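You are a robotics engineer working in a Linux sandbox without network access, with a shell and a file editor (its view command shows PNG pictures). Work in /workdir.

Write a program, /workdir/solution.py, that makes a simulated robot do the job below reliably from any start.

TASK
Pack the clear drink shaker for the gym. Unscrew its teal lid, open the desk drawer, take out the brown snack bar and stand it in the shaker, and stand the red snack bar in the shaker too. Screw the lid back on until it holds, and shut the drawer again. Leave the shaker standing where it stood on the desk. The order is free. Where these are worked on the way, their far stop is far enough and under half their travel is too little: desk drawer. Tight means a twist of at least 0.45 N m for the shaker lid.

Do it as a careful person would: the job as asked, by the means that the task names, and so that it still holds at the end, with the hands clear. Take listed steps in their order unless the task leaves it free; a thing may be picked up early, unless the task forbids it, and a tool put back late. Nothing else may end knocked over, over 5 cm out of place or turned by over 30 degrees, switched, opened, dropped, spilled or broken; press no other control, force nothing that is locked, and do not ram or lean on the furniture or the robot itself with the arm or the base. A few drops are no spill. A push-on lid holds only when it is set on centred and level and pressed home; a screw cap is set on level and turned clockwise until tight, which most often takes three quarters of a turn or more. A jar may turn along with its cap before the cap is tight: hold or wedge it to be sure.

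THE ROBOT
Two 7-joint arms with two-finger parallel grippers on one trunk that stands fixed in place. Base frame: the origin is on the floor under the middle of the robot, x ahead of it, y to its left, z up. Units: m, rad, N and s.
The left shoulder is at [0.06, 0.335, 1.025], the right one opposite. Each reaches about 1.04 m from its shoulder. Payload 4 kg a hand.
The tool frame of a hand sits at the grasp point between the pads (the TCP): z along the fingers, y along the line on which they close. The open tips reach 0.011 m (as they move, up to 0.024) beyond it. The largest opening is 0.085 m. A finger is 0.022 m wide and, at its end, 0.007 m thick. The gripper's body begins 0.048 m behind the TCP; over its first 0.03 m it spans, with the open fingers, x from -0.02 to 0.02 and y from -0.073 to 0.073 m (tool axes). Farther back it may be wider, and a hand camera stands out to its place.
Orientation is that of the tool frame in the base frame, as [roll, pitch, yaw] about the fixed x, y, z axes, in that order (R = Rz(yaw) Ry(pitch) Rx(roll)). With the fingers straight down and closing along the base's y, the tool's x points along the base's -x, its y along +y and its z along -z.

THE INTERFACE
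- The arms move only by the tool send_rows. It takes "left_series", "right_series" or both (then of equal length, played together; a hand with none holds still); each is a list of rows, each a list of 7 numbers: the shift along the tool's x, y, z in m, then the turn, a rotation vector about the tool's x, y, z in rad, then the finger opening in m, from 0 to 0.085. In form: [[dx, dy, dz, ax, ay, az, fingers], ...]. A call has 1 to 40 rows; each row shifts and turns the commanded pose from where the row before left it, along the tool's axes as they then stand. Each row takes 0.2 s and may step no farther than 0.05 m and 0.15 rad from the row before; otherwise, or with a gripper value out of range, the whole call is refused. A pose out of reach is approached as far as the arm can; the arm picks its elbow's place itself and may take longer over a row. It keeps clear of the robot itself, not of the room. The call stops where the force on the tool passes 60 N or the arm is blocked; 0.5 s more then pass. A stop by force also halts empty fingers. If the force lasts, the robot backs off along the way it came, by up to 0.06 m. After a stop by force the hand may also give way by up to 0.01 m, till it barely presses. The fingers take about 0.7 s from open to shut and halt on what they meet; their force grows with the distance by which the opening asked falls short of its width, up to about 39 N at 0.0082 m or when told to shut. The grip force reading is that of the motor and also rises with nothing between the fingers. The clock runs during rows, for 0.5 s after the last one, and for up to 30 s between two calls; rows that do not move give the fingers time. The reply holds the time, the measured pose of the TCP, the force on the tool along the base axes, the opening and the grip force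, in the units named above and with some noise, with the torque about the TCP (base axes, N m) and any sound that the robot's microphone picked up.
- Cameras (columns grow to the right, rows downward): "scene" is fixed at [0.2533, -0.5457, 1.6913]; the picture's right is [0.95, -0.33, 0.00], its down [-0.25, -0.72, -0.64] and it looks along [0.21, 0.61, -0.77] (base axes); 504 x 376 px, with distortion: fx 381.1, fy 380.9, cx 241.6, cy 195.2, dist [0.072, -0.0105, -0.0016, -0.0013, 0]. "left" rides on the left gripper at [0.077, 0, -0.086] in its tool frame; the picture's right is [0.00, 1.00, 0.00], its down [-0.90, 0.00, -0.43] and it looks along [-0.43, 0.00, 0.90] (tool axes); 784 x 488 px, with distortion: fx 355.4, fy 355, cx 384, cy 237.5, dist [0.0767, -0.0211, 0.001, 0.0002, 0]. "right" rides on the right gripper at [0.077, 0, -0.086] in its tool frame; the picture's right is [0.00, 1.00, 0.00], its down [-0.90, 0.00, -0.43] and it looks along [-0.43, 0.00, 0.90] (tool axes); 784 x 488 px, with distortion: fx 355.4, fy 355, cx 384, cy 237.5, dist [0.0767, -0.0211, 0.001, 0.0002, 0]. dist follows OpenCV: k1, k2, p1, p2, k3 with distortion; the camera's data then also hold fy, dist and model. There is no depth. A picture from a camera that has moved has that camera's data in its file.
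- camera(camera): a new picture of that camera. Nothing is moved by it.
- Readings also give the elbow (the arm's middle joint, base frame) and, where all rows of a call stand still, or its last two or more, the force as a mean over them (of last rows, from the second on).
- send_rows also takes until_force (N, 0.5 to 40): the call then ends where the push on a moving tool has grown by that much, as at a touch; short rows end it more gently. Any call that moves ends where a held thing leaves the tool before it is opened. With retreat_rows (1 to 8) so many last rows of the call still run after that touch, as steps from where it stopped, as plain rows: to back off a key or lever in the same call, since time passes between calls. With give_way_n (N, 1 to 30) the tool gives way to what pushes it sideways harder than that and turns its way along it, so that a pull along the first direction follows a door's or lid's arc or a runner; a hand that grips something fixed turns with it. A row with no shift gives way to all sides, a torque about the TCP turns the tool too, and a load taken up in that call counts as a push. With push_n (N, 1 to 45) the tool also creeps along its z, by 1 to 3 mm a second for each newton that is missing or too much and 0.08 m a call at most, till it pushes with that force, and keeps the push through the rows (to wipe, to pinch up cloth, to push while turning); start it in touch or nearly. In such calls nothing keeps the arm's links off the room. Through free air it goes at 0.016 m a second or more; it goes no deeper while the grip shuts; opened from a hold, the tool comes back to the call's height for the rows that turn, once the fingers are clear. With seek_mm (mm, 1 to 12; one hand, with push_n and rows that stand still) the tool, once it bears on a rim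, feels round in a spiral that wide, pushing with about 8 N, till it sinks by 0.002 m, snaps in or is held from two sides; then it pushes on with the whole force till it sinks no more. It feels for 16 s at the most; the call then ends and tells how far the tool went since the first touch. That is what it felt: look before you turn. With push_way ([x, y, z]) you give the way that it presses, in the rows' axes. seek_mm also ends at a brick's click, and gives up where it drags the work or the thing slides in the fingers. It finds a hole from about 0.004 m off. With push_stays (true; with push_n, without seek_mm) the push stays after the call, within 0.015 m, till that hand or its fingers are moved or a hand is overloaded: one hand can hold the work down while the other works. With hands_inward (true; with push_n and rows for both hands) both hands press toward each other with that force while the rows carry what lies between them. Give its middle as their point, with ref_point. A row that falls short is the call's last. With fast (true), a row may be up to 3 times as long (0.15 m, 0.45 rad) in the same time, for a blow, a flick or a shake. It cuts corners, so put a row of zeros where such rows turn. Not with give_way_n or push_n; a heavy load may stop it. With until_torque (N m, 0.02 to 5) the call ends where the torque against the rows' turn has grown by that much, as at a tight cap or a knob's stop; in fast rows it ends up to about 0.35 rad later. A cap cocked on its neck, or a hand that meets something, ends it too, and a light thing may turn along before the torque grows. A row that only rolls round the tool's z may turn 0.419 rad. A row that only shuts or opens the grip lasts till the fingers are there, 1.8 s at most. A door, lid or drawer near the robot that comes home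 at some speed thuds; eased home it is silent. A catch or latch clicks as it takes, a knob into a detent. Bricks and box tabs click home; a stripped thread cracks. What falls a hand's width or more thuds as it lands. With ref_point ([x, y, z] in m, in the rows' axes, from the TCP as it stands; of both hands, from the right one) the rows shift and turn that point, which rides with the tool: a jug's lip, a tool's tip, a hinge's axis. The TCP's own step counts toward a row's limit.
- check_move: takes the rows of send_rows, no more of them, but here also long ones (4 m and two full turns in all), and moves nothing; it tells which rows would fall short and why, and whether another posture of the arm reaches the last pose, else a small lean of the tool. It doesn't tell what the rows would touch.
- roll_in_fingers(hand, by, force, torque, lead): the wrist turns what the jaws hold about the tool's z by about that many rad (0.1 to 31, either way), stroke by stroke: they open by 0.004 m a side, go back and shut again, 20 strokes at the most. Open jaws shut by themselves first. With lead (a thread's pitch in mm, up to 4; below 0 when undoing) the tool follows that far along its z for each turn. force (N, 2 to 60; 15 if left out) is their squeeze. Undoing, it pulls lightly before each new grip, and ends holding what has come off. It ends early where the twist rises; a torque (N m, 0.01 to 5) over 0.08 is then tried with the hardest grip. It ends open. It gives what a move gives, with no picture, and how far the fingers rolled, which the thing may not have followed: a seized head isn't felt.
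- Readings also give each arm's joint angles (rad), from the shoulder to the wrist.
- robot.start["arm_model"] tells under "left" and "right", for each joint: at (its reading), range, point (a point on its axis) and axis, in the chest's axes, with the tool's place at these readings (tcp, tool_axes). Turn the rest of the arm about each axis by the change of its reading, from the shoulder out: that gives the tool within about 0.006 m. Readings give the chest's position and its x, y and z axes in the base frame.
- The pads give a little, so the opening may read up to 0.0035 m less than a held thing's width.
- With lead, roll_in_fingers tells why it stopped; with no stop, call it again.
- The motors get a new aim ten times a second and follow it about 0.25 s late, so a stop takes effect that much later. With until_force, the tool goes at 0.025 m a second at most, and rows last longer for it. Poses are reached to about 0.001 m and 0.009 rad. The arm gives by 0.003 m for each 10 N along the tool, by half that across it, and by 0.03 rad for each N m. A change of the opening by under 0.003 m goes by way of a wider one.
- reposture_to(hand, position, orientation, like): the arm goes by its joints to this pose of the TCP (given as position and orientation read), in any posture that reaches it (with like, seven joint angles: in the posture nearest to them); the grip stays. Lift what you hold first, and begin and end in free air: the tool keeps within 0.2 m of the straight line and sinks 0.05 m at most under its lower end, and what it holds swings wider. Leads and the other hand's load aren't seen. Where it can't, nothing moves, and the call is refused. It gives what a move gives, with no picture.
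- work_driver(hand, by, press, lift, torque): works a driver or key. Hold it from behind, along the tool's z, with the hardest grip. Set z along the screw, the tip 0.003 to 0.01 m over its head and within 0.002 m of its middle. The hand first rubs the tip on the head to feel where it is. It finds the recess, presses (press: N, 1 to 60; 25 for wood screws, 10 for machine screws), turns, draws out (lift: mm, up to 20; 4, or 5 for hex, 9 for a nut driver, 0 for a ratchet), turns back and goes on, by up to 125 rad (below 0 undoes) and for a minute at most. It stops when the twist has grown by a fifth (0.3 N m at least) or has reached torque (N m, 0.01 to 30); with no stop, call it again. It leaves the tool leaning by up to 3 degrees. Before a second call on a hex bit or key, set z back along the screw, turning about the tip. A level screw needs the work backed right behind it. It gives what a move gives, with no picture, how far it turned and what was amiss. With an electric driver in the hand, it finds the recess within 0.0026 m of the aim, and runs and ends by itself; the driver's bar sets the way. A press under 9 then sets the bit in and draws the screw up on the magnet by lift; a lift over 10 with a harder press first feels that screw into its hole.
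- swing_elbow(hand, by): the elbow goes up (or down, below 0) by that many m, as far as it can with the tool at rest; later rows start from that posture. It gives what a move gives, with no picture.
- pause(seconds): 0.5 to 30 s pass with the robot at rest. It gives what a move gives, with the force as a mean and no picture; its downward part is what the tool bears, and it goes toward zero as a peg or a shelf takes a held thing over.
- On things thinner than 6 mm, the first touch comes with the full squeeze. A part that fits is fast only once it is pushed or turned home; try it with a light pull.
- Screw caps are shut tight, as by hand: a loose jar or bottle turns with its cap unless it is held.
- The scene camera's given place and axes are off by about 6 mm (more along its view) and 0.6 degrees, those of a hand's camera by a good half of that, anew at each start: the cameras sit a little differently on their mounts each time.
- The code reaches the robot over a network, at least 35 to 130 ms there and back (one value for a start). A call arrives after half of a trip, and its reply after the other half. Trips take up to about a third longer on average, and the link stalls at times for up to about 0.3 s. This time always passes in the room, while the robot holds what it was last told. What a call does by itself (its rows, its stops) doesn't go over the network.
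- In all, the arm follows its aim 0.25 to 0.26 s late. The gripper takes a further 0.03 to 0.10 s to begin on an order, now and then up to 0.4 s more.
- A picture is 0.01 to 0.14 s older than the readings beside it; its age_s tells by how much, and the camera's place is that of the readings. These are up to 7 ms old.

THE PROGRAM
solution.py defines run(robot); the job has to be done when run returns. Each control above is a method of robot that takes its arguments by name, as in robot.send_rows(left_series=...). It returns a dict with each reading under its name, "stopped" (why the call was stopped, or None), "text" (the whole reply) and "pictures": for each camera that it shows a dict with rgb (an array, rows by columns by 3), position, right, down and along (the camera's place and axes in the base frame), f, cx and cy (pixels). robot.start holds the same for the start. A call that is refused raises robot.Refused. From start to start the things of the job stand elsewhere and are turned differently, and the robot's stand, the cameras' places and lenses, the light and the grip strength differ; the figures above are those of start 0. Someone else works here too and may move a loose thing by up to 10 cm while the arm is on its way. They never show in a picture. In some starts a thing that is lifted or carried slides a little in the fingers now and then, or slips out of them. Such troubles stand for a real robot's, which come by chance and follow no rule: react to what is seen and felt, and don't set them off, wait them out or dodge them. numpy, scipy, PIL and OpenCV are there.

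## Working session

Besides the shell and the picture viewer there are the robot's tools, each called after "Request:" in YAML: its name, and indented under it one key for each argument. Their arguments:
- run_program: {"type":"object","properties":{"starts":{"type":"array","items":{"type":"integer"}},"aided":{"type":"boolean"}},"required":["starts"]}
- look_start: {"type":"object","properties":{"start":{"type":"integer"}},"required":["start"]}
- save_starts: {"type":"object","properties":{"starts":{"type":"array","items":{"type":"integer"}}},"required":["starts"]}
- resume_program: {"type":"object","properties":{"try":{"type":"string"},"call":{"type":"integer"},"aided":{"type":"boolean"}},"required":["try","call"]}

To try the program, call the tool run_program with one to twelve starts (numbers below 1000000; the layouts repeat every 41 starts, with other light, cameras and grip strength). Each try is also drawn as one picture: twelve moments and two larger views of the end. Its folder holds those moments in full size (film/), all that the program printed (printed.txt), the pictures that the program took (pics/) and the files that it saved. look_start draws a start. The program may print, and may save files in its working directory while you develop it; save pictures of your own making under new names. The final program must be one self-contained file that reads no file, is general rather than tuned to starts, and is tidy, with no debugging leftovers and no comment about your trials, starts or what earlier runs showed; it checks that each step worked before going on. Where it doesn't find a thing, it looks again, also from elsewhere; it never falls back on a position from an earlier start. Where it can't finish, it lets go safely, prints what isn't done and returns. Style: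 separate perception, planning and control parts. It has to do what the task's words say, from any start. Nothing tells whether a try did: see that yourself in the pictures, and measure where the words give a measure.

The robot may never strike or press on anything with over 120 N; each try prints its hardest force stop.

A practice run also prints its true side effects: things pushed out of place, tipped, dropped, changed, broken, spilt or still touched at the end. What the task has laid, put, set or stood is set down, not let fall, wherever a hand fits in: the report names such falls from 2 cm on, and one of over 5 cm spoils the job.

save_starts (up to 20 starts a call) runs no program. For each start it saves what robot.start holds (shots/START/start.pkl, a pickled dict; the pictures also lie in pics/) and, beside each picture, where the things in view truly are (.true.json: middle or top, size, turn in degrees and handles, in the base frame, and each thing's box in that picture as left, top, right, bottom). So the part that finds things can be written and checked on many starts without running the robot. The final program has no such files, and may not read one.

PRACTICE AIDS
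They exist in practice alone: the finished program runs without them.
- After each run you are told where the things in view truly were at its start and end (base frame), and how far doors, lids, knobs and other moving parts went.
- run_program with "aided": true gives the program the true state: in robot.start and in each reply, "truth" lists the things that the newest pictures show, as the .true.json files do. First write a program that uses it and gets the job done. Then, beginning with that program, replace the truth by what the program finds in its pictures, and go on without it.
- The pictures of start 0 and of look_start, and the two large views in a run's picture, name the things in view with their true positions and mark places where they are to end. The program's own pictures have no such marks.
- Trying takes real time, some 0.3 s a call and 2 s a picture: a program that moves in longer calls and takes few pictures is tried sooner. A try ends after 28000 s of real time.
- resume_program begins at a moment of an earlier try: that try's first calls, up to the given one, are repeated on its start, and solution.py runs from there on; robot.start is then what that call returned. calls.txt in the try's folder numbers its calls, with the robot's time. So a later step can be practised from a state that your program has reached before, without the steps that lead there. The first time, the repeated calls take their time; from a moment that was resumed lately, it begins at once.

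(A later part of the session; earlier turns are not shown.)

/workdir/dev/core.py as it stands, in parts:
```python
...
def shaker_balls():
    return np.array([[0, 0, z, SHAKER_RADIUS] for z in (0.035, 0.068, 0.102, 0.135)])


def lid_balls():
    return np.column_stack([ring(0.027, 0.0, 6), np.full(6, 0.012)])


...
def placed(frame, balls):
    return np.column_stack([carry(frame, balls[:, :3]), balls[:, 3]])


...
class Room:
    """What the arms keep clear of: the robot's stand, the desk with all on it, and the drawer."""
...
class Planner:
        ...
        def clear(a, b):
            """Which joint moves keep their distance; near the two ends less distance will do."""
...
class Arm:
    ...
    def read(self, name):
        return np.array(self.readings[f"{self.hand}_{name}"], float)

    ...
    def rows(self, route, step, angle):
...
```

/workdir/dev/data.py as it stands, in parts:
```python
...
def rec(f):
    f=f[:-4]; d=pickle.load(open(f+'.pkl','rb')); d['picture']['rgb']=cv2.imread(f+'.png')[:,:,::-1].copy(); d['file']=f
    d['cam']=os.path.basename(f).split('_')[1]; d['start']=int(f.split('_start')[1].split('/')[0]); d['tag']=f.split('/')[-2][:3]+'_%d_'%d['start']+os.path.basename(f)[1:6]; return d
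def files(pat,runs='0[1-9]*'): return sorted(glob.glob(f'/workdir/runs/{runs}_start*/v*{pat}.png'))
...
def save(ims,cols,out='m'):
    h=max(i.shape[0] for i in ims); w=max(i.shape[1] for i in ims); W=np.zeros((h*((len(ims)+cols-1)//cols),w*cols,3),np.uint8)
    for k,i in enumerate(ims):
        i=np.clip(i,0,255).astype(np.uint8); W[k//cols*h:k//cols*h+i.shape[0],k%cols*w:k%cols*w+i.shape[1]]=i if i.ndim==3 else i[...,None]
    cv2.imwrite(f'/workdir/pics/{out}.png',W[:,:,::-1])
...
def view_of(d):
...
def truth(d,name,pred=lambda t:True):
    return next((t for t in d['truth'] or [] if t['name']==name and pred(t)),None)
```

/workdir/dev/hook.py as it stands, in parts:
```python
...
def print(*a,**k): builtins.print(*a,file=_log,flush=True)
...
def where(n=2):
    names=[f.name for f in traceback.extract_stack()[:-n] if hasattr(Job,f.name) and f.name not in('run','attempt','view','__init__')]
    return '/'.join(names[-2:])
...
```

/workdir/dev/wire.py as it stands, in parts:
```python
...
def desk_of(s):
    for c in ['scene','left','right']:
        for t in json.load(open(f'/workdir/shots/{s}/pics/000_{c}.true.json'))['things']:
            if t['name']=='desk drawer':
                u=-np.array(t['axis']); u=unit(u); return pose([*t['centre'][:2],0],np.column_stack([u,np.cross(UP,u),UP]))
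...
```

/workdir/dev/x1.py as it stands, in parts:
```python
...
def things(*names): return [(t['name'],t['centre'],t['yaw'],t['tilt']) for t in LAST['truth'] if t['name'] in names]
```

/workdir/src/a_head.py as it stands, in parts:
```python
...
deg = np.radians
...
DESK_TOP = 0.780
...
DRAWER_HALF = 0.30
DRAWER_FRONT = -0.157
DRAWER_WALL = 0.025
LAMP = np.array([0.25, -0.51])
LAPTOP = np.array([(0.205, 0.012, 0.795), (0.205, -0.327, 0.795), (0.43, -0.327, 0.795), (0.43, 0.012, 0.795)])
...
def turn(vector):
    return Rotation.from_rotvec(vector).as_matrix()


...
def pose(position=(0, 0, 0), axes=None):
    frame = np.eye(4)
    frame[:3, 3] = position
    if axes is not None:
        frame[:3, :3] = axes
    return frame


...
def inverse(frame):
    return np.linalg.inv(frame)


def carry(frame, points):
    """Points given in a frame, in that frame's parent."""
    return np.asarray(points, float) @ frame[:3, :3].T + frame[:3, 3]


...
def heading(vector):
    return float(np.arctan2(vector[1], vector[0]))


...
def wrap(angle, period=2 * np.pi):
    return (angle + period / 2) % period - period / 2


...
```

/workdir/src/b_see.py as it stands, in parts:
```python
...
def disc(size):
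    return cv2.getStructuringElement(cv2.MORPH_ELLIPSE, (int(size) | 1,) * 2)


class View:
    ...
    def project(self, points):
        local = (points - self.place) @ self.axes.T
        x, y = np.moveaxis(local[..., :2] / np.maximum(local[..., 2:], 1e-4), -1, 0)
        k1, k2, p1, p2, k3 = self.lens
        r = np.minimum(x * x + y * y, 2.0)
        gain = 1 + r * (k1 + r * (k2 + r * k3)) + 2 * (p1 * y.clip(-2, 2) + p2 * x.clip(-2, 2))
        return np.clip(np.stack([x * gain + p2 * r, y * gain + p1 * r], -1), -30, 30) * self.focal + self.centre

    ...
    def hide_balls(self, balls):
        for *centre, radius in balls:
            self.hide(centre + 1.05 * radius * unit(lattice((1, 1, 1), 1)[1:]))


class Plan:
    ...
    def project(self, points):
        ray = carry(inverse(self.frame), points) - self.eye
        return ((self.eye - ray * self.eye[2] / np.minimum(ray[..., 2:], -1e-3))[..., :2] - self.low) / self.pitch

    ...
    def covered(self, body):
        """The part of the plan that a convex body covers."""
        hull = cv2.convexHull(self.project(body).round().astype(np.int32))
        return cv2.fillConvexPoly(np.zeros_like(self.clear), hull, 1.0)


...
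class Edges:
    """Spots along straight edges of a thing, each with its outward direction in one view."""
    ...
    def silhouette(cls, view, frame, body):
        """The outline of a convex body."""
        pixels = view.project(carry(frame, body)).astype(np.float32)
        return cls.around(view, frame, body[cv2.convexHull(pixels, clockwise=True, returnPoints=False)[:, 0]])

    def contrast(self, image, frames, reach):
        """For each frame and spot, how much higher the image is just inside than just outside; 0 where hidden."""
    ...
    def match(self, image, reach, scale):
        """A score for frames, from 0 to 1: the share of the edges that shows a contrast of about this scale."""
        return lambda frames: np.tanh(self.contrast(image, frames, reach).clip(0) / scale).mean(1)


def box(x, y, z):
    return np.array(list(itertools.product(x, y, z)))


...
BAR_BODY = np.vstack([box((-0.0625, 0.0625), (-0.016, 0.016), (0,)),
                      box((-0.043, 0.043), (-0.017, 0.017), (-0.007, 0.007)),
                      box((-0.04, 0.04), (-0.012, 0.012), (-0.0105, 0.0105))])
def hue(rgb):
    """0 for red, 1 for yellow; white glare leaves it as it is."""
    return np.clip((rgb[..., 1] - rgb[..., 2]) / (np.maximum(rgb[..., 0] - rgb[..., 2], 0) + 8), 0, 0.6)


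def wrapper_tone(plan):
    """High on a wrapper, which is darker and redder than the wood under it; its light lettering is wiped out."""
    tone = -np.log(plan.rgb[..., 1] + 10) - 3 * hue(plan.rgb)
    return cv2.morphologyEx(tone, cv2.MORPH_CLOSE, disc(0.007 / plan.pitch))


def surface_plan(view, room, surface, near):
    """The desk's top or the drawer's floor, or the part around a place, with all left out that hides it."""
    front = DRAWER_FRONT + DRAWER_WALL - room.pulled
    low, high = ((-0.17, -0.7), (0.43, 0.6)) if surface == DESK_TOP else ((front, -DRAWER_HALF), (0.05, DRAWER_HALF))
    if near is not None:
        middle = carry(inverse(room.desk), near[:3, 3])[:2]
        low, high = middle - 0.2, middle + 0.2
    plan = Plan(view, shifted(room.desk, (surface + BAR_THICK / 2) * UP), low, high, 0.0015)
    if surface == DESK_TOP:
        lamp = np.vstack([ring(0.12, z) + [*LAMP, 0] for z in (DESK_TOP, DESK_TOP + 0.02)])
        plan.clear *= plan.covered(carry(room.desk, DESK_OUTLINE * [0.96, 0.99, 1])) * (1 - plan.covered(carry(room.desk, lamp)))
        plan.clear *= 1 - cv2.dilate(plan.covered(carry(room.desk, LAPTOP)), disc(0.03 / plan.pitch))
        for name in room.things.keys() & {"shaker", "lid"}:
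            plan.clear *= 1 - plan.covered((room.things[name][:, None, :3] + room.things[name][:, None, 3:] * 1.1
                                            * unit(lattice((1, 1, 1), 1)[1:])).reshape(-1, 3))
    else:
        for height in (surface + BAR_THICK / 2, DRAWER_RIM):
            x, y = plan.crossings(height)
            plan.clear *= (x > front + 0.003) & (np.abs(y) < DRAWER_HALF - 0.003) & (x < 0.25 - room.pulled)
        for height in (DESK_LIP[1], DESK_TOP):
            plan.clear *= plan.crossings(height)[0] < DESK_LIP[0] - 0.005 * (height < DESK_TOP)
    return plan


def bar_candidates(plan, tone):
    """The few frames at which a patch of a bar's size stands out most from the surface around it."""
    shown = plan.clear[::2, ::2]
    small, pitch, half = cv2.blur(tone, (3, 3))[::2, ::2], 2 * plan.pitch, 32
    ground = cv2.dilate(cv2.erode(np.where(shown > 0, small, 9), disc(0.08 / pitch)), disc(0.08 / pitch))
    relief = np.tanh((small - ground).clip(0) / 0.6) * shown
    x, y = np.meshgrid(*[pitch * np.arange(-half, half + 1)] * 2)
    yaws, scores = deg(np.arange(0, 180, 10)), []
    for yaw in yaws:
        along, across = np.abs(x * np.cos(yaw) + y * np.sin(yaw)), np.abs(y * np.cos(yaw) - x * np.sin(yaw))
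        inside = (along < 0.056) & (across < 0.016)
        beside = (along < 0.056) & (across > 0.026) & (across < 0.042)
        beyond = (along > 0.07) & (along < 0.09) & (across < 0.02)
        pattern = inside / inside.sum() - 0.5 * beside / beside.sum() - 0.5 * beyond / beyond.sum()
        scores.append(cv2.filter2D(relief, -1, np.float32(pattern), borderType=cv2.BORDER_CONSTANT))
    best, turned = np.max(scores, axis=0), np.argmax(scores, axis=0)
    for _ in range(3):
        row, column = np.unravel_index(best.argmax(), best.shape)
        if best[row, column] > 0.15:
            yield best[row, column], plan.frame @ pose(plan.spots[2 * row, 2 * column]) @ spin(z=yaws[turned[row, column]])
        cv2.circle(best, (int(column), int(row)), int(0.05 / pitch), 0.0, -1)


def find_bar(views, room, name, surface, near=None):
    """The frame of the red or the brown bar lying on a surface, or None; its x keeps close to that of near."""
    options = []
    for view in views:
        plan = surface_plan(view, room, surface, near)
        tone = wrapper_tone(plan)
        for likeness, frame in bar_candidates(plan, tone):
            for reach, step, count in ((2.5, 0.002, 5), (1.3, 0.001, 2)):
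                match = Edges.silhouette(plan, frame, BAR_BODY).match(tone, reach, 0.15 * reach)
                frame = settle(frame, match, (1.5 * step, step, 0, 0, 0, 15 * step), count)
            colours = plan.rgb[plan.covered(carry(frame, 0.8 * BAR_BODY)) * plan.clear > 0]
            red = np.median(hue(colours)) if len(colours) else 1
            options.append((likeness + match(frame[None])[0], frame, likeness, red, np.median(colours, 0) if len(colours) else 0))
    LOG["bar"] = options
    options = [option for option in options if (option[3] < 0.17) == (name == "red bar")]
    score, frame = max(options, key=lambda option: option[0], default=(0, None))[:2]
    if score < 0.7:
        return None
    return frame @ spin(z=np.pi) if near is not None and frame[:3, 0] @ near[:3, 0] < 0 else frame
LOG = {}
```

View /workdir/pics/m.png

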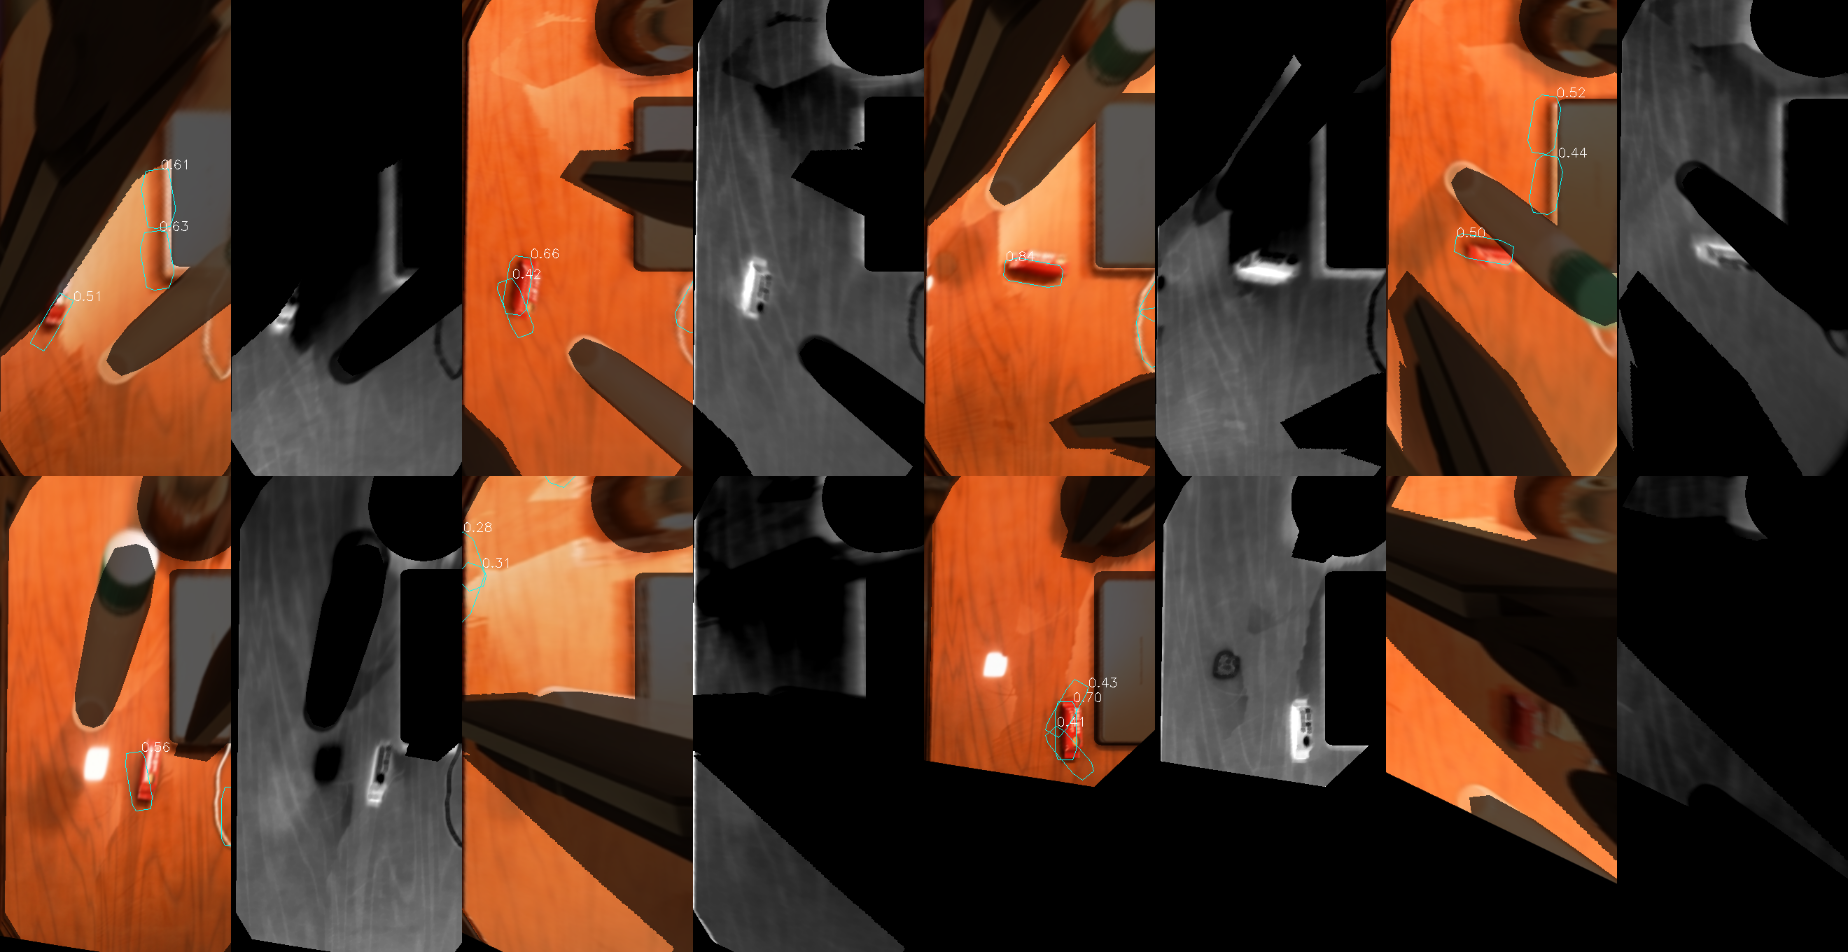

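```bash
cd /workdir && python - <<'E'
s=open('src/b_see.py').read()
a=s.index("def wrapper_tone(plan):"); b=s.index("def surface_plan(")
s=s[:a]+'''def red_relief(plan):
    """From 0 on the wood to 1 on the red wrapper, its lettering wiped out."""
    hues = hue(plan.rgb)
    wood = min(0.33, np.median(hues[plan.clear > 0]))
    return cv2.morphologyEx(np.clip(1.4 - 1.5 * hues / wood, 0, 1), cv2.MORPH_CLOSE, disc(0.01 / plan.pitch)) * plan.clear


def dark_relief(plan):
    """By how much each spot is darker and redder than the wood around it, light lettering wiped out."""
    tone = cv2.morphologyEx(-np.log(plan.rgb[..., 1] + 10) - 2 * hue(plan.rgb), cv2.MORPH_CLOSE, disc(0.007 / plan.pitch))
    if plan.frame[2, 3] > DESK_TOP:
        tone = np.maximum(tone, np.median(tone[plan.clear > 0]))
    coarse = cv2.blur(np.where(plan.clear > 0, tone, 0), (3, 3))[::3, ::3]
    ground = cv2.morphologyEx(coarse, cv2.MORPH_OPEN, disc(0.03 / plan.pitch))
    return (tone - cv2.resize(ground, None, fx=3, fy=3)[:len(tone), :tone.shape[1]]).clip(0) * plan.clear


'''+s[b:]
a=s.index("def bar_candidates("); b=s.index("    x, y = np.meshgrid(*[pitch")
s=s[:a]+'''def bar_candidates(plan, relief):
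    """The few frames at which a patch of a bar's size stands out most from the surface around it."""
    relief, pitch, half = np.tanh(cv2.blur(relief, (3, 3))[::2, ::2] / 0.6), 2 * plan.pitch, 32
'''+s[b:]
s=s.replace('''        tone = wrapper_tone(plan)
''','''        if plan.clear.sum() * plan.pitch ** 2 < 0.01:
            continue
        tone = red_relief(plan) if name == "red bar" else dark_relief(plan)
''').replace("red = np.median(hue(colours))","red = np.percentile(hue(colours), 30)")
open('src/b_see.py','w').write(s)
E
./build stub x4; cd dev; cat > tbar.py <<'E'
from data import *
from wire import desk_of
def room_of(d):
    room=Room(); room.desk=desk_of(d['start']%41); room.pulled=d['pulled']; ts=truth(d,'drink shaker'); tl=truth(d,'shaker lid')
    if ts: room.things['shaker']=placed(pose([*ts['centre'][:2],.78]),shaker_balls())
    if tl and tl['centre'][2]<.8: room.things['lid']=placed(pose(tl['centre']),lid_balls())
    return room
if __name__=='__main__':
  name,pat=sys.argv[1:3]; runs=sys.argv[3] if len(sys.argv)>3 else '0[1-9]*'; sf=.78 if name=='red' else .646; rows=[]; ims=[]
  for f in files(pat,runs):
    d=rec(f)
    if d['cam']=='scene' or name=='brown' and d['pulled']<.1: continue
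    t=truth(d,'snack bar',lambda t:abs(t['centre'][2]-sf-.01)<.01); v=view_of(d); v.hide_balls(d['other']); room=room_of(d)
    T=t and pose(t['centre'],turn([0,0,deg(t['yaw'])])); near=T if 'close_in' in f else None
    if 'close_in' in f and (t is None or np.linalg.norm(T[:3,3]-d['tool'][:3,3])>.13): continue
    b=find_bar([v],room,name+' bar',sf,near); o=LOG['bar']; p=surface_plan(v,room,sf,near); vis=0
    if t: c=p.covered(carry(T,BAR_BODY)); vis=(c*p.clear).sum()/max(1,c.sum())
    good=[x for x in o if t and np.linalg.norm(x[1][:3,3]-T[:3,3])<.07]; bad=[x for x in o if not any(x is g for g in good)]
    g=max(good,key=lambda x:x[0],default=None); w=max(bad,key=lambda x:x[0],default=None)
    E=inverse(T)@g[1] if g else None
    r=[vis,g[0] if g else 0,g[2] if g else 0,g[3] if g else 0,*(E[:2,3]*1000 if g else(0,0)),np.degrees(wrap(heading(E[:3,0]),np.pi)) if g else 0,w[0] if w else 0,w[2] if w else 0,w[3] if w else 0]; rows.append(r)
    lim=(8,4,5) if near is not None else (25,20,20)
    if vis>.7 and (r[1]<1 or (np.abs(r[4:7])>lim).any()) or r[7]>.8:
        print(d['tag'],np.round(r,2)); im=(p.rgb*(.5+.5*p.clear[...,None])).astype(np.uint8).copy()
        for x in o: cv2.polylines(im,[cv2.convexHull(p.project(carry(x[1],BAR_BODY)).astype(np.int32))],True,(0,255,255),1)
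        rel=(red_relief if name=='red' else dark_relief)(p); ims.append(np.hstack([im,np.dstack([rel*220]*3)]))
  r=np.array(rows); m=r[r[:,0]>.7]; print(len(r),len(m),'score',np.percentile(m[:,1],[0,10,50]).round(2),'hue',np.percentile(m[:,3],[0,50,100]).round(2),'err sd',m[:,4:7].std(0).round(1),'false',np.percentile(r[:,7],[50,90,100]).round(2))
  if ims: save(ims[:12],3 if len(ims)>4 else 2)
E
python tbar.py red take_bar-close_in; python tbar.py red overview 022; python tbar.py brown take_bar-close_in; cp ../pics/m.png ../pics/n.png;  python tbar.py brown 'view_from*'
```

```text
018_15_217_l [0.95 0.   0.   0.   0.   0.   0.   0.   0.   0.  ]
018_15_251_l [0.85 0.   0.   0.   0.   0.   0.   0.   0.   0.  ]
018_17_274_r [  0.92   0.37   0.18   0.31  52.04 -15.5  -77.45   0.     0.     0.  ]
33 33 score [0.   1.58 1.7 ] hue [0.   0.1  0.31] err sd [ 9.   2.8 13.3] false [0. 0. 0.]
022_50_013_l [ 1.    1.28  0.78  0.11 -4.94 21.44  2.29  0.66  0.36  0.2 ]
022_54_013_l [  0.57   0.69   0.48   0.13  20.08  -5.34 -21.41   1.08   0.66   0.  ]
022_55_013_l [ 1.    1.49  0.77  0.1  11.71 -6.38 -2.72  0.9   0.55  0.2 ]
022_78_013_l [ 1.    1.44  0.71  0.1  -4.62 -2.65 -0.55  1.36  0.73  0.  ]
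022_80_012_l [ 1.    1.25  0.71  0.12  2.02 21.59 11.3   0.    0.    0.  ]
24 16 score [1.02 1.25 1.42] hue [0.09 0.12 0.15] err sd [6.5 8.6 3.3] false [0.   0.84 1.36]
013_0_167_l [  0.73   0.87   0.41   0.31  32.06 -23.31 -41.31   0.59   0.27   0.38]
017_0_171_l [  0.7    0.92   0.43   0.31  32.69 -21.6  -46.16   0.     0.     0.  ]
017_18_215_r [ 1.    1.45  0.7   0.32 -0.61 -0.83 -3.95  1.21  0.74  0.28]
017_5_224_r [ 1.    1.61  0.68  0.32 -0.72  1.67 -1.22  1.03  0.72  0.35]
018_1_190_r [  0.73   1.35   0.7    0.34 -53.26   9.48 -22.92   0.91   0.5    0.35]
018_11_195_r [ 1.    1.19  0.53  0.3   5.92 -2.68 -1.84  0.94  0.57  0.34]
018_12_207_r [ 1.    1.49  0.59  0.32  3.51 -1.15 -0.5   1.18  0.65  0.35]
018_12_227_r [1.   1.37 0.65 0.31 2.91 4.35 1.84 0.86 0.64 0.37]
018_15_172_l [1.   1.68 0.81 0.34 0.74 3.7  0.37 0.98 0.51 0.39]
018_16_236_r [ 1.    1.47  0.67  0.29 -2.74 -0.61  2.    1.1   0.64  0.34]
018_2_191_l [ 1.    1.51  0.67  0.32 -1.37  1.01 -1.15  0.94  0.51  0.41]
018_4_181_r [ 1.    1.67  0.76  0.34 -2.65 -3.43 -0.15  0.93  0.47  0.43]
018_6_170_r [ 1.    1.63  0.74  0.33  0.55  3.07 -0.3   1.07  0.62  0.3 ]
018_8_219_l [ 0.9   1.11  0.57  0.27 10.24  1.81 -3.5   0.    0.    0.  ]
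020_16_172_r [ 0.99  1.47  0.67  0.28 -1.99 -0.84  1.14  1.1   0.65  0.33]
16 16 score [0.87 1.02 1.47] hue [0.27 0.32 0.34] err sd [17.8  8.4 14.9] false [0.94 1.14 1.21]
013_0_158_r [ 1.    1.16  0.55  0.3   2.05 -2.24  1.03  1.07  0.53  0.35]
013_0_234_l [0.   0.   0.   0.   0.   0.   0.   1.03 0.49 0.29]
013_0_238_l [0.   0.   0.   0.   0.   0.   0.   1.12 0.52 0.29]
013_0_241_l [0.   0.   0.   0.   0.   0.   0.   1.41 0.66 0.08]
013_0_254_l [0.   0.   0.   0.   0.   0.   0.   1.13 0.55 0.31]
013_0_257_l [0.   0.   0.   0.   0.   0.   0.   1.1  0.54 0.26]
013_0_267_l [0.   0.   0.   0.   0.   0.   0.   1.06 0.54 0.38]
013_0_269_l [0.   0.   0.   0.   0.   0.   0.   1.18 0.55 0.28]
013_0_272_l [0.   0.   0.   0.   0.   0.   0.   1.15 0.54 0.26]
013_0_275_l [0.   0.   0.   0.   0.   0.   0.   0.84 0.44 0.35]
013_0_285_l [0.   0.   0.   0.   0.   0.   0.   1.13 0.55 0.31]
013_0_288_l [0.   0.   0.   0.   0.   0.   0.   1.1  0.54 0.26]
017_0_162_r [  1.     1.17   0.53   0.31   1.56 -10.15  -3.48   1.05   0.54   0.39]
017_18_040_r [1.   1.48 0.65 0.33 1.24 0.18 0.35 0.92 0.55 0.35]
017_18_208_r [ 1.    1.42  0.62  0.33  2.46 -2.58 -2.02  1.03  0.49  0.37]
017_5_045_l [  1.     1.7    0.73   0.29 -10.11   1.09  -2.3    0.9    0.56   0.36]
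017_5_217_r [  1.     1.73   0.78   0.35 -11.6    0.54  -2.3    1.1    0.52   0.33]
018_1_047_r [  1.     0.88   0.54   0.3   35.81 -14.46  58.06   0.82   0.52   0.31]
018_1_180_r [0.   0.   0.   0.   0.   0.   0.   1.02 0.48 0.37]
018_1_316_r [0.   0.   0.   0.   0.   0.   0.   1.04 0.49 0.32]
018_1_345_r [0.   0.   0.   0.   0.   0.   0.   1.01 0.48 0.32]
018_11_045_r [0.95 1.4  0.67 0.31 9.46 1.56 0.42 0.93 0.56 0.33]
018_11_185_r [0.2  0.   0.   0.   0.   0.   0.   1.04 0.45 0.33]
018_12_043_r [ 1.    1.21  0.48  0.33  2.01 -5.4  -0.43  1.08  0.58  0.36]
018_12_163_r [ 1.    1.18  0.5   0.33  2.73  0.07 -3.22  1.05  0.51  0.4 ]
018_12_180_l [ 1.    1.4   0.57  0.35  1.72  1.11 -0.29  1.06  0.53  0.41]
018_12_197_l [ 1.    1.56  0.64  0.35  3.64  1.69 -0.5   1.04  0.52  0.41]
018_12_219_r [ 0.93  1.27  0.57  0.35  4.15 -1.22 -2.79  1.11  0.59  0.05]
018_15_045_l [ 1.    1.74  0.82  0.35 -1.6   3.57  1.02  0.97  0.58  0.36]
018_15_165_r [1.   1.7  0.77 0.33 0.06 4.62 0.49 1.04 0.51 0.37]
018_15_195_r [0.   0.   0.   0.   0.   0.   0.   1.04 0.51 0.36]
018_15_198_r [0.   0.   0.   0.   0.   0.   0.   1.14 0.54 0.26]
018_15_203_l [0.   0.   0.   0.   0.   0.   0.   1.14 0.52 0.31]
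018_15_206_l [0.   0.   0.   0.   0.   0.   0.   1.12 0.5  0.29]
018_15_229_r [0.   0.   0.   0.   0.   0.   0.   1.04 0.51 0.36]
018_15_232_r [0.   0.   0.   0.   0.   0.   0.   1.17 0.56 0.27]
018_15_237_l [0.   0.   0.   0.   0.   0.   0.   1.04 0.49 0.37]
018_15_240_l [0.   0.   0.   0.   0.   0.   0.   1.12 0.49 0.29]
018_16_039_l [ 1.    1.34  0.59  0.3  -0.35  5.77 -0.91  0.92  0.55  0.36]
018_16_227_r [1.   1.43 0.61 0.32 0.56 0.82 1.02 1.07 0.58 0.34]
018_17_043_r [ 1.    1.73  0.76  0.33  2.89  1.04 -0.79  1.13  0.61  0.54]
018_17_210_r [ 1.    1.75  0.79  0.33  1.73 -1.44 -0.57  0.99  0.49  0.39]
018_17_253_r [0.   0.   0.   0.   0.   0.   0.   1.04 0.52 0.39]
018_17_256_r [0.   0.   0.   0.   0.   0.   0.   1.17 0.68 0.34]
018_17_262_l [0.   0.   0.   0.   0.   0.   0.   1.2  0.53 0.28]
018_2_050_r [0.69 0.   0.   0.   0.   0.   0.   0.95 0.64 0.3 ]
018_2_112_l [0.   0.   0.   0.   0.   0.   0.   0.88 0.39 0.3 ]
018_2_184_r [ 1.    1.56  0.79  0.34  0.82 -2.32 -2.44  1.05  0.51  0.37]
018_20_171_l [ 1.    1.67  0.74  0.31 -1.05  3.79  0.    1.1   0.55  0.35]
018_20_182_l [0.   0.   0.   0.   0.   0.   0.   1.05 0.52 0.36]
018_20_194_l [0.   0.   0.   0.   0.   0.   0.   1.07 0.52 0.35]
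018_4_042_r [ 0.95  1.42  0.73  0.32  6.39 -3.73 -0.91  0.91  0.57  0.34]
018_4_171_r [ 1.    1.62  0.71  0.35 -8.31 -3.43  0.16  0.88  0.53  0.37]
018_6_043_r [ 1.    1.65  0.72  0.34 -2.94  0.45  1.31  1.07  0.64  0.35]
018_6_163_r [ 1.    1.63  0.74  0.35 -2.31  1.23 -2.56  1.07  0.53  0.37]
018_7_043_r [ 1.    1.39  0.65  0.31  7.53 -4.18 -2.79  1.08  0.58  0.5 ]
018_8_043_r [  1.     0.96   0.55   0.28  -1.86 -56.24 -34.67   0.93   0.55   0.32]
018_8_209_l [ 0.86  1.13  0.53  0.29  3.3  -1.78  2.31  0.99  0.48  0.47]
020_16_040_l [ 1.    1.34  0.58  0.29 -2.48  6.6  -0.69  0.91  0.54  0.35]
020_16_164_r [1.   1.48 0.62 0.32 1.47 1.13 1.14 1.04 0.58 0.37]
020_17_044_r [ 1.    1.74  0.77  0.33  2.52  1.22 -0.36  1.09  0.58  0.51]
020_20_171_l [ 1.    1.69  0.75  0.31 -1.02  2.31  0.21  1.11  0.55  0.35]
020_7_043_r [ 1.    1.44  0.67  0.31  6.97 -2.78 -0.43  1.08  0.58  0.5 ]
76 37 score [0.88 1.16 1.42] hue [0.28 0.32 0.35] err sd [ 7.1 10.  11.3] false [1.04 1.14 1.41]
```

View /workdir/pics/n.png

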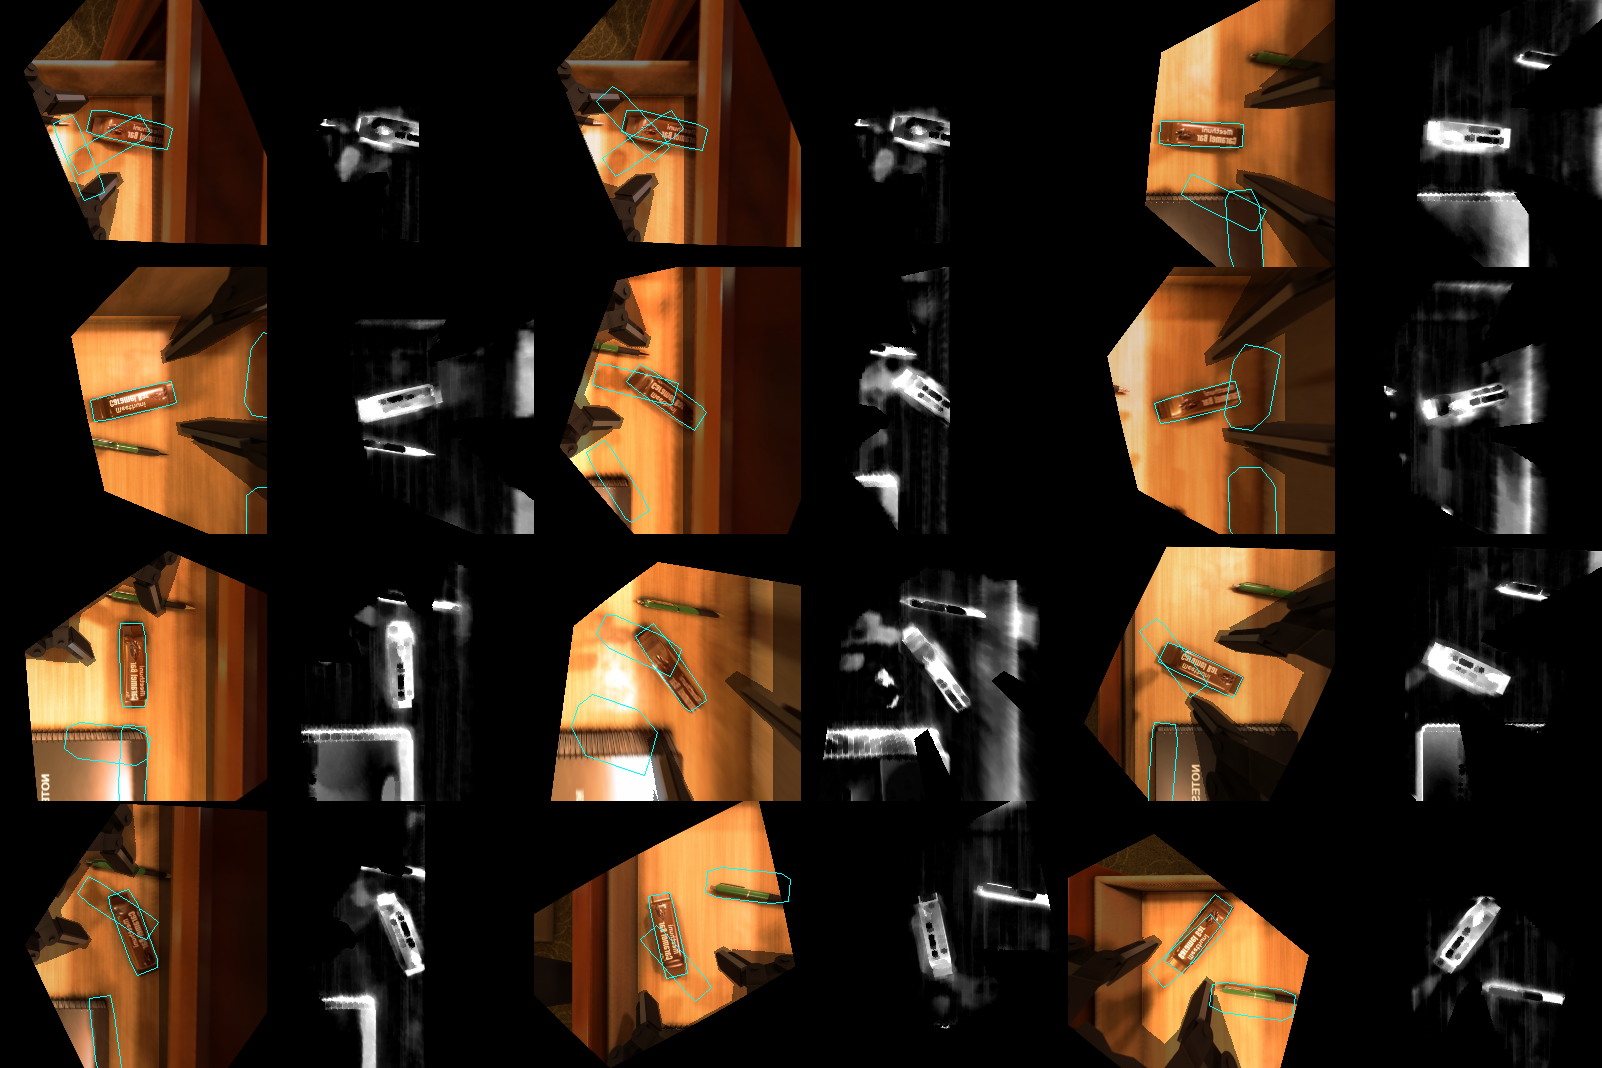

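```bash
cd /workdir && python - <<'E'
s=open('src/b_see.py').read()
s=s.replace("(x < 0.25 - room.pulled)","(x < DRAWER_BACK - room.pulled)")
s=s.replace("options.append((likeness + match(frame[None])[0], frame, likeness, red, np.median(colours, 0) if len(colours) else 0))","options.append((likeness + match(frame[None])[0], frame, likeness, red, plan, tone))")
open('src/b_see.py','w').write(s)
s=open('src/a_head.py').read()
s=s.replace("DRAWER_FRONT = -0.157\n","DRAWER_FRONT = -0.157\nDRAWER_BACK = 0.23\n")
open('src/a_head.py','w').write(s)
E
./build stub x4; cd dev; cat > feat.py <<'E'
from tbar import *
R=[];tags=[]
for f in files('take_bar-close_in')+files('view_from*'):
    d=rec(f)
    if d['cam']=='scene' or d['pulled']<.1 or d['tool'][2,3]>.83 and 'close_in' in f: continue
    t=truth(d,'snack bar',lambda t:abs(t['centre'][2]-.656)<.01); v=view_of(d); v.hide_balls(d['other']); room=room_of(d)
    T=t and pose(t['centre'],turn([0,0,deg(t['yaw'])])); find_bar([v],room,'brown bar',.646,T if 'close_in' in f else None)
    for sc,F,like,h30,p,tone in LOG['bar']:
        e=np.linalg.norm(F[:3,3]-T[:3,3]) if t else 9; a=abs(wrap(heading(F[:3,0])-deg(t['yaw']),np.pi)) if t else 9
        lab=1 if e<.016 and a<.2 else 0 if e>.08 else -1
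        c=p.covered(carry(F,.8*BAR_BODY)); col=p.rgb[c*p.clear>0]
        if len(col)<10: continue
        top=p.covered(carry(F,box((-.04,.04),(-.011,.011),(.0105,))))*p.clear>0; L=np.log(p.rgb[...,1]+10); hat=L-cv2.morphologyEx(L,cv2.MORPH_OPEN,disc(.012/p.pitch))
        ed=Edges.silhouette(p,F,BAR_BODY); cc=np.tanh(ed.contrast(tone,F[None],1.3)[0].clip(0)/.2); P=ed.points
        sides=[cc[(P[:,1]*s>0)&(abs(P[:,0])<.05)].mean() for s in(1,-1)]
        sat=(col[:,0]-col[:,2])/(col[:,0]+1)
        R.append([lab,like,sc-like,min(sides),h30,np.median(hue(col)),np.percentile(sat,70),hat[top].mean() if top.any() else 0,np.percentile(tone[c*p.clear>0],30),(c*p.clear).sum()/c.sum()]); tags.append(d['tag'])
R=np.array(R); pickle.dump((R,tags),open('feat.pkl','wb'))
for j,n in enumerate('like match minside h30 h50 sat letters rel30 vis'.split(),1): print('%8s'%n,np.percentile(R[R[:,0]==1,j],[0,5,25,50,95,100]).round(2),np.percentile(R[R[:,0]==0,j],[0,5,50,75,95,100]).round(2))
print((R[:,0]==1).sum(),(R[:,0]==0).sum())
E
python feat.py
```

```text
    like [0.25 0.48 0.59 0.67 0.79 0.82] [0.16 0.25 0.49 0.54 0.61 0.74]
   match [0.46 0.57 0.7  0.79 0.96 0.97] [0.11 0.2  0.42 0.53 0.61 0.76]
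 minside [0.22 0.25 0.47 0.69 0.96 1.  ] [0.   0.   0.07 0.18 0.39 0.83]
     h30 [0.27 0.29 0.3  0.32 0.35 0.35] [0.05 0.26 0.36 0.39 0.45 0.54]
     h50 [0.29 0.3  0.32 0.34 0.37 0.38] [0.21 0.28 0.37 0.4  0.52 0.6 ]
     sat [0.77 0.77 0.81 0.84 0.88 0.9 ] [0.02 0.58 0.72 0.79 0.84 0.94]
 letters [0.04 0.18 0.24 0.3  0.43 0.53] [0.   0.   0.01 0.02 0.05 0.11]
   rel30 [0.12 0.24 0.36 0.52 1.01 1.09] [0.01 0.03 0.39 0.62 1.06 1.44]
     vis [0.79 0.88 1.   1.   1.   1.  ] [0.56 0.72 1.   1.   1.   1.  ]
53 199
```

```bash
cd /workdir; for s in 12 15 17; do echo "## $s"; grep -E "!!|^Trouble|^==|SLID" runs/018_start$s/log.txt | cut -c1-170 | grep -A9 "pack brown"; done; grep -h "left the" runs/0*/log.txt | grep '!!' | cut -c1-200; cd dev; python tbar.py red take_bar-close_in '018' >/dev/null; python - <<'E'
from data import *
save([cv2.resize(rec(glob.glob(f'/workdir/runs/018_start{s}/v{n}*.png')[0])['picture']['rgb'],None,fx=.7,fy=.7) for s,n in((15,217),(15,251),(17,274))],3)
E
```

```text
## 12
== pack brown bar call 158 t 328.3
212 !! lift_bar/withdraw the brown bar left the right hand | stopped in row 2 (right hand): the held thing left the tool; the commanded pose is now the measured one
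Trouble: the brown bar left the right hand.
== cap call 286 t 603.9
345    SLID r shaker (-2.8 0.3 0.2) tilt 3 cap/return_shaker F [ 0.2 -0.6  0.2] [-0.2  0.2 -0.6]
== shut_drawer call 348 t 732.9
== let_go call 376 t 796.6
## 15
== pack brown bar call 160 t 329.8
183 !! pack/hand_over reposture_to was refused: it found no way there; nothing moved | 
Trouble: reposture_to was refused: it found no way there; nothing moved.
188    SLID l brown bar (0.3 0.1 -2.8) tilt 27 let_go/put_down F [-0.8 -0.6 -0.1] [ 0.5 -0.2 -0.5]
222 !! lift_bar/withdraw the brown bar left the left hand | 
Trouble: the brown bar left the left hand.
259    SLID l brown bar (23.6 -0.6 9.5) tilt 48 pack/hand_over F [-0.1 -0.1 -0.2] [ 0.1 -0.4  0.2]
265    SLID l brown bar (25.1 -0.2 6.8) tilt 50 pack/hand_over F [ 0.7  0.7 -1.8] [-1.3 -0.9  0.4]
306    SLID r brown bar (-2.6 -1.5 0.0) tilt 45 pack/hand_over F [-0.8 -3.5 -0.3] [-0.7  3.8 -0.4]
== cap call 344 t 669.4
## 17
== pack brown bar call 206 t 406.9
244 !! pack/hand_over reposture_to was refused: it found no way there; nothing moved | 
Trouble: reposture_to was refused: it found no way there; nothing moved.
== cap call 328 t 645.9
== shut_drawer call 391 t 772.7
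== let_go call 420 t 834.1
138 !! pack/hand_over the red bar left the right hand | stopped (right hand): the held thing left the tool; the commanded pose is now the measured one
110 !! take_bar/lift_bar the red bar left the left hand | stopped in row 4 (left hand): the held thing left the tool; the commanded pose is now the measured one
212 !! lift_bar/withdraw the brown bar left the right hand | stopped in row 2 (right hand): the held thing left the tool; the commanded pose is now the measured one
222 !! lift_bar/withdraw the brown bar left the left hand | 
107 !! lift_bar/withdraw the red bar left the left hand | 
```

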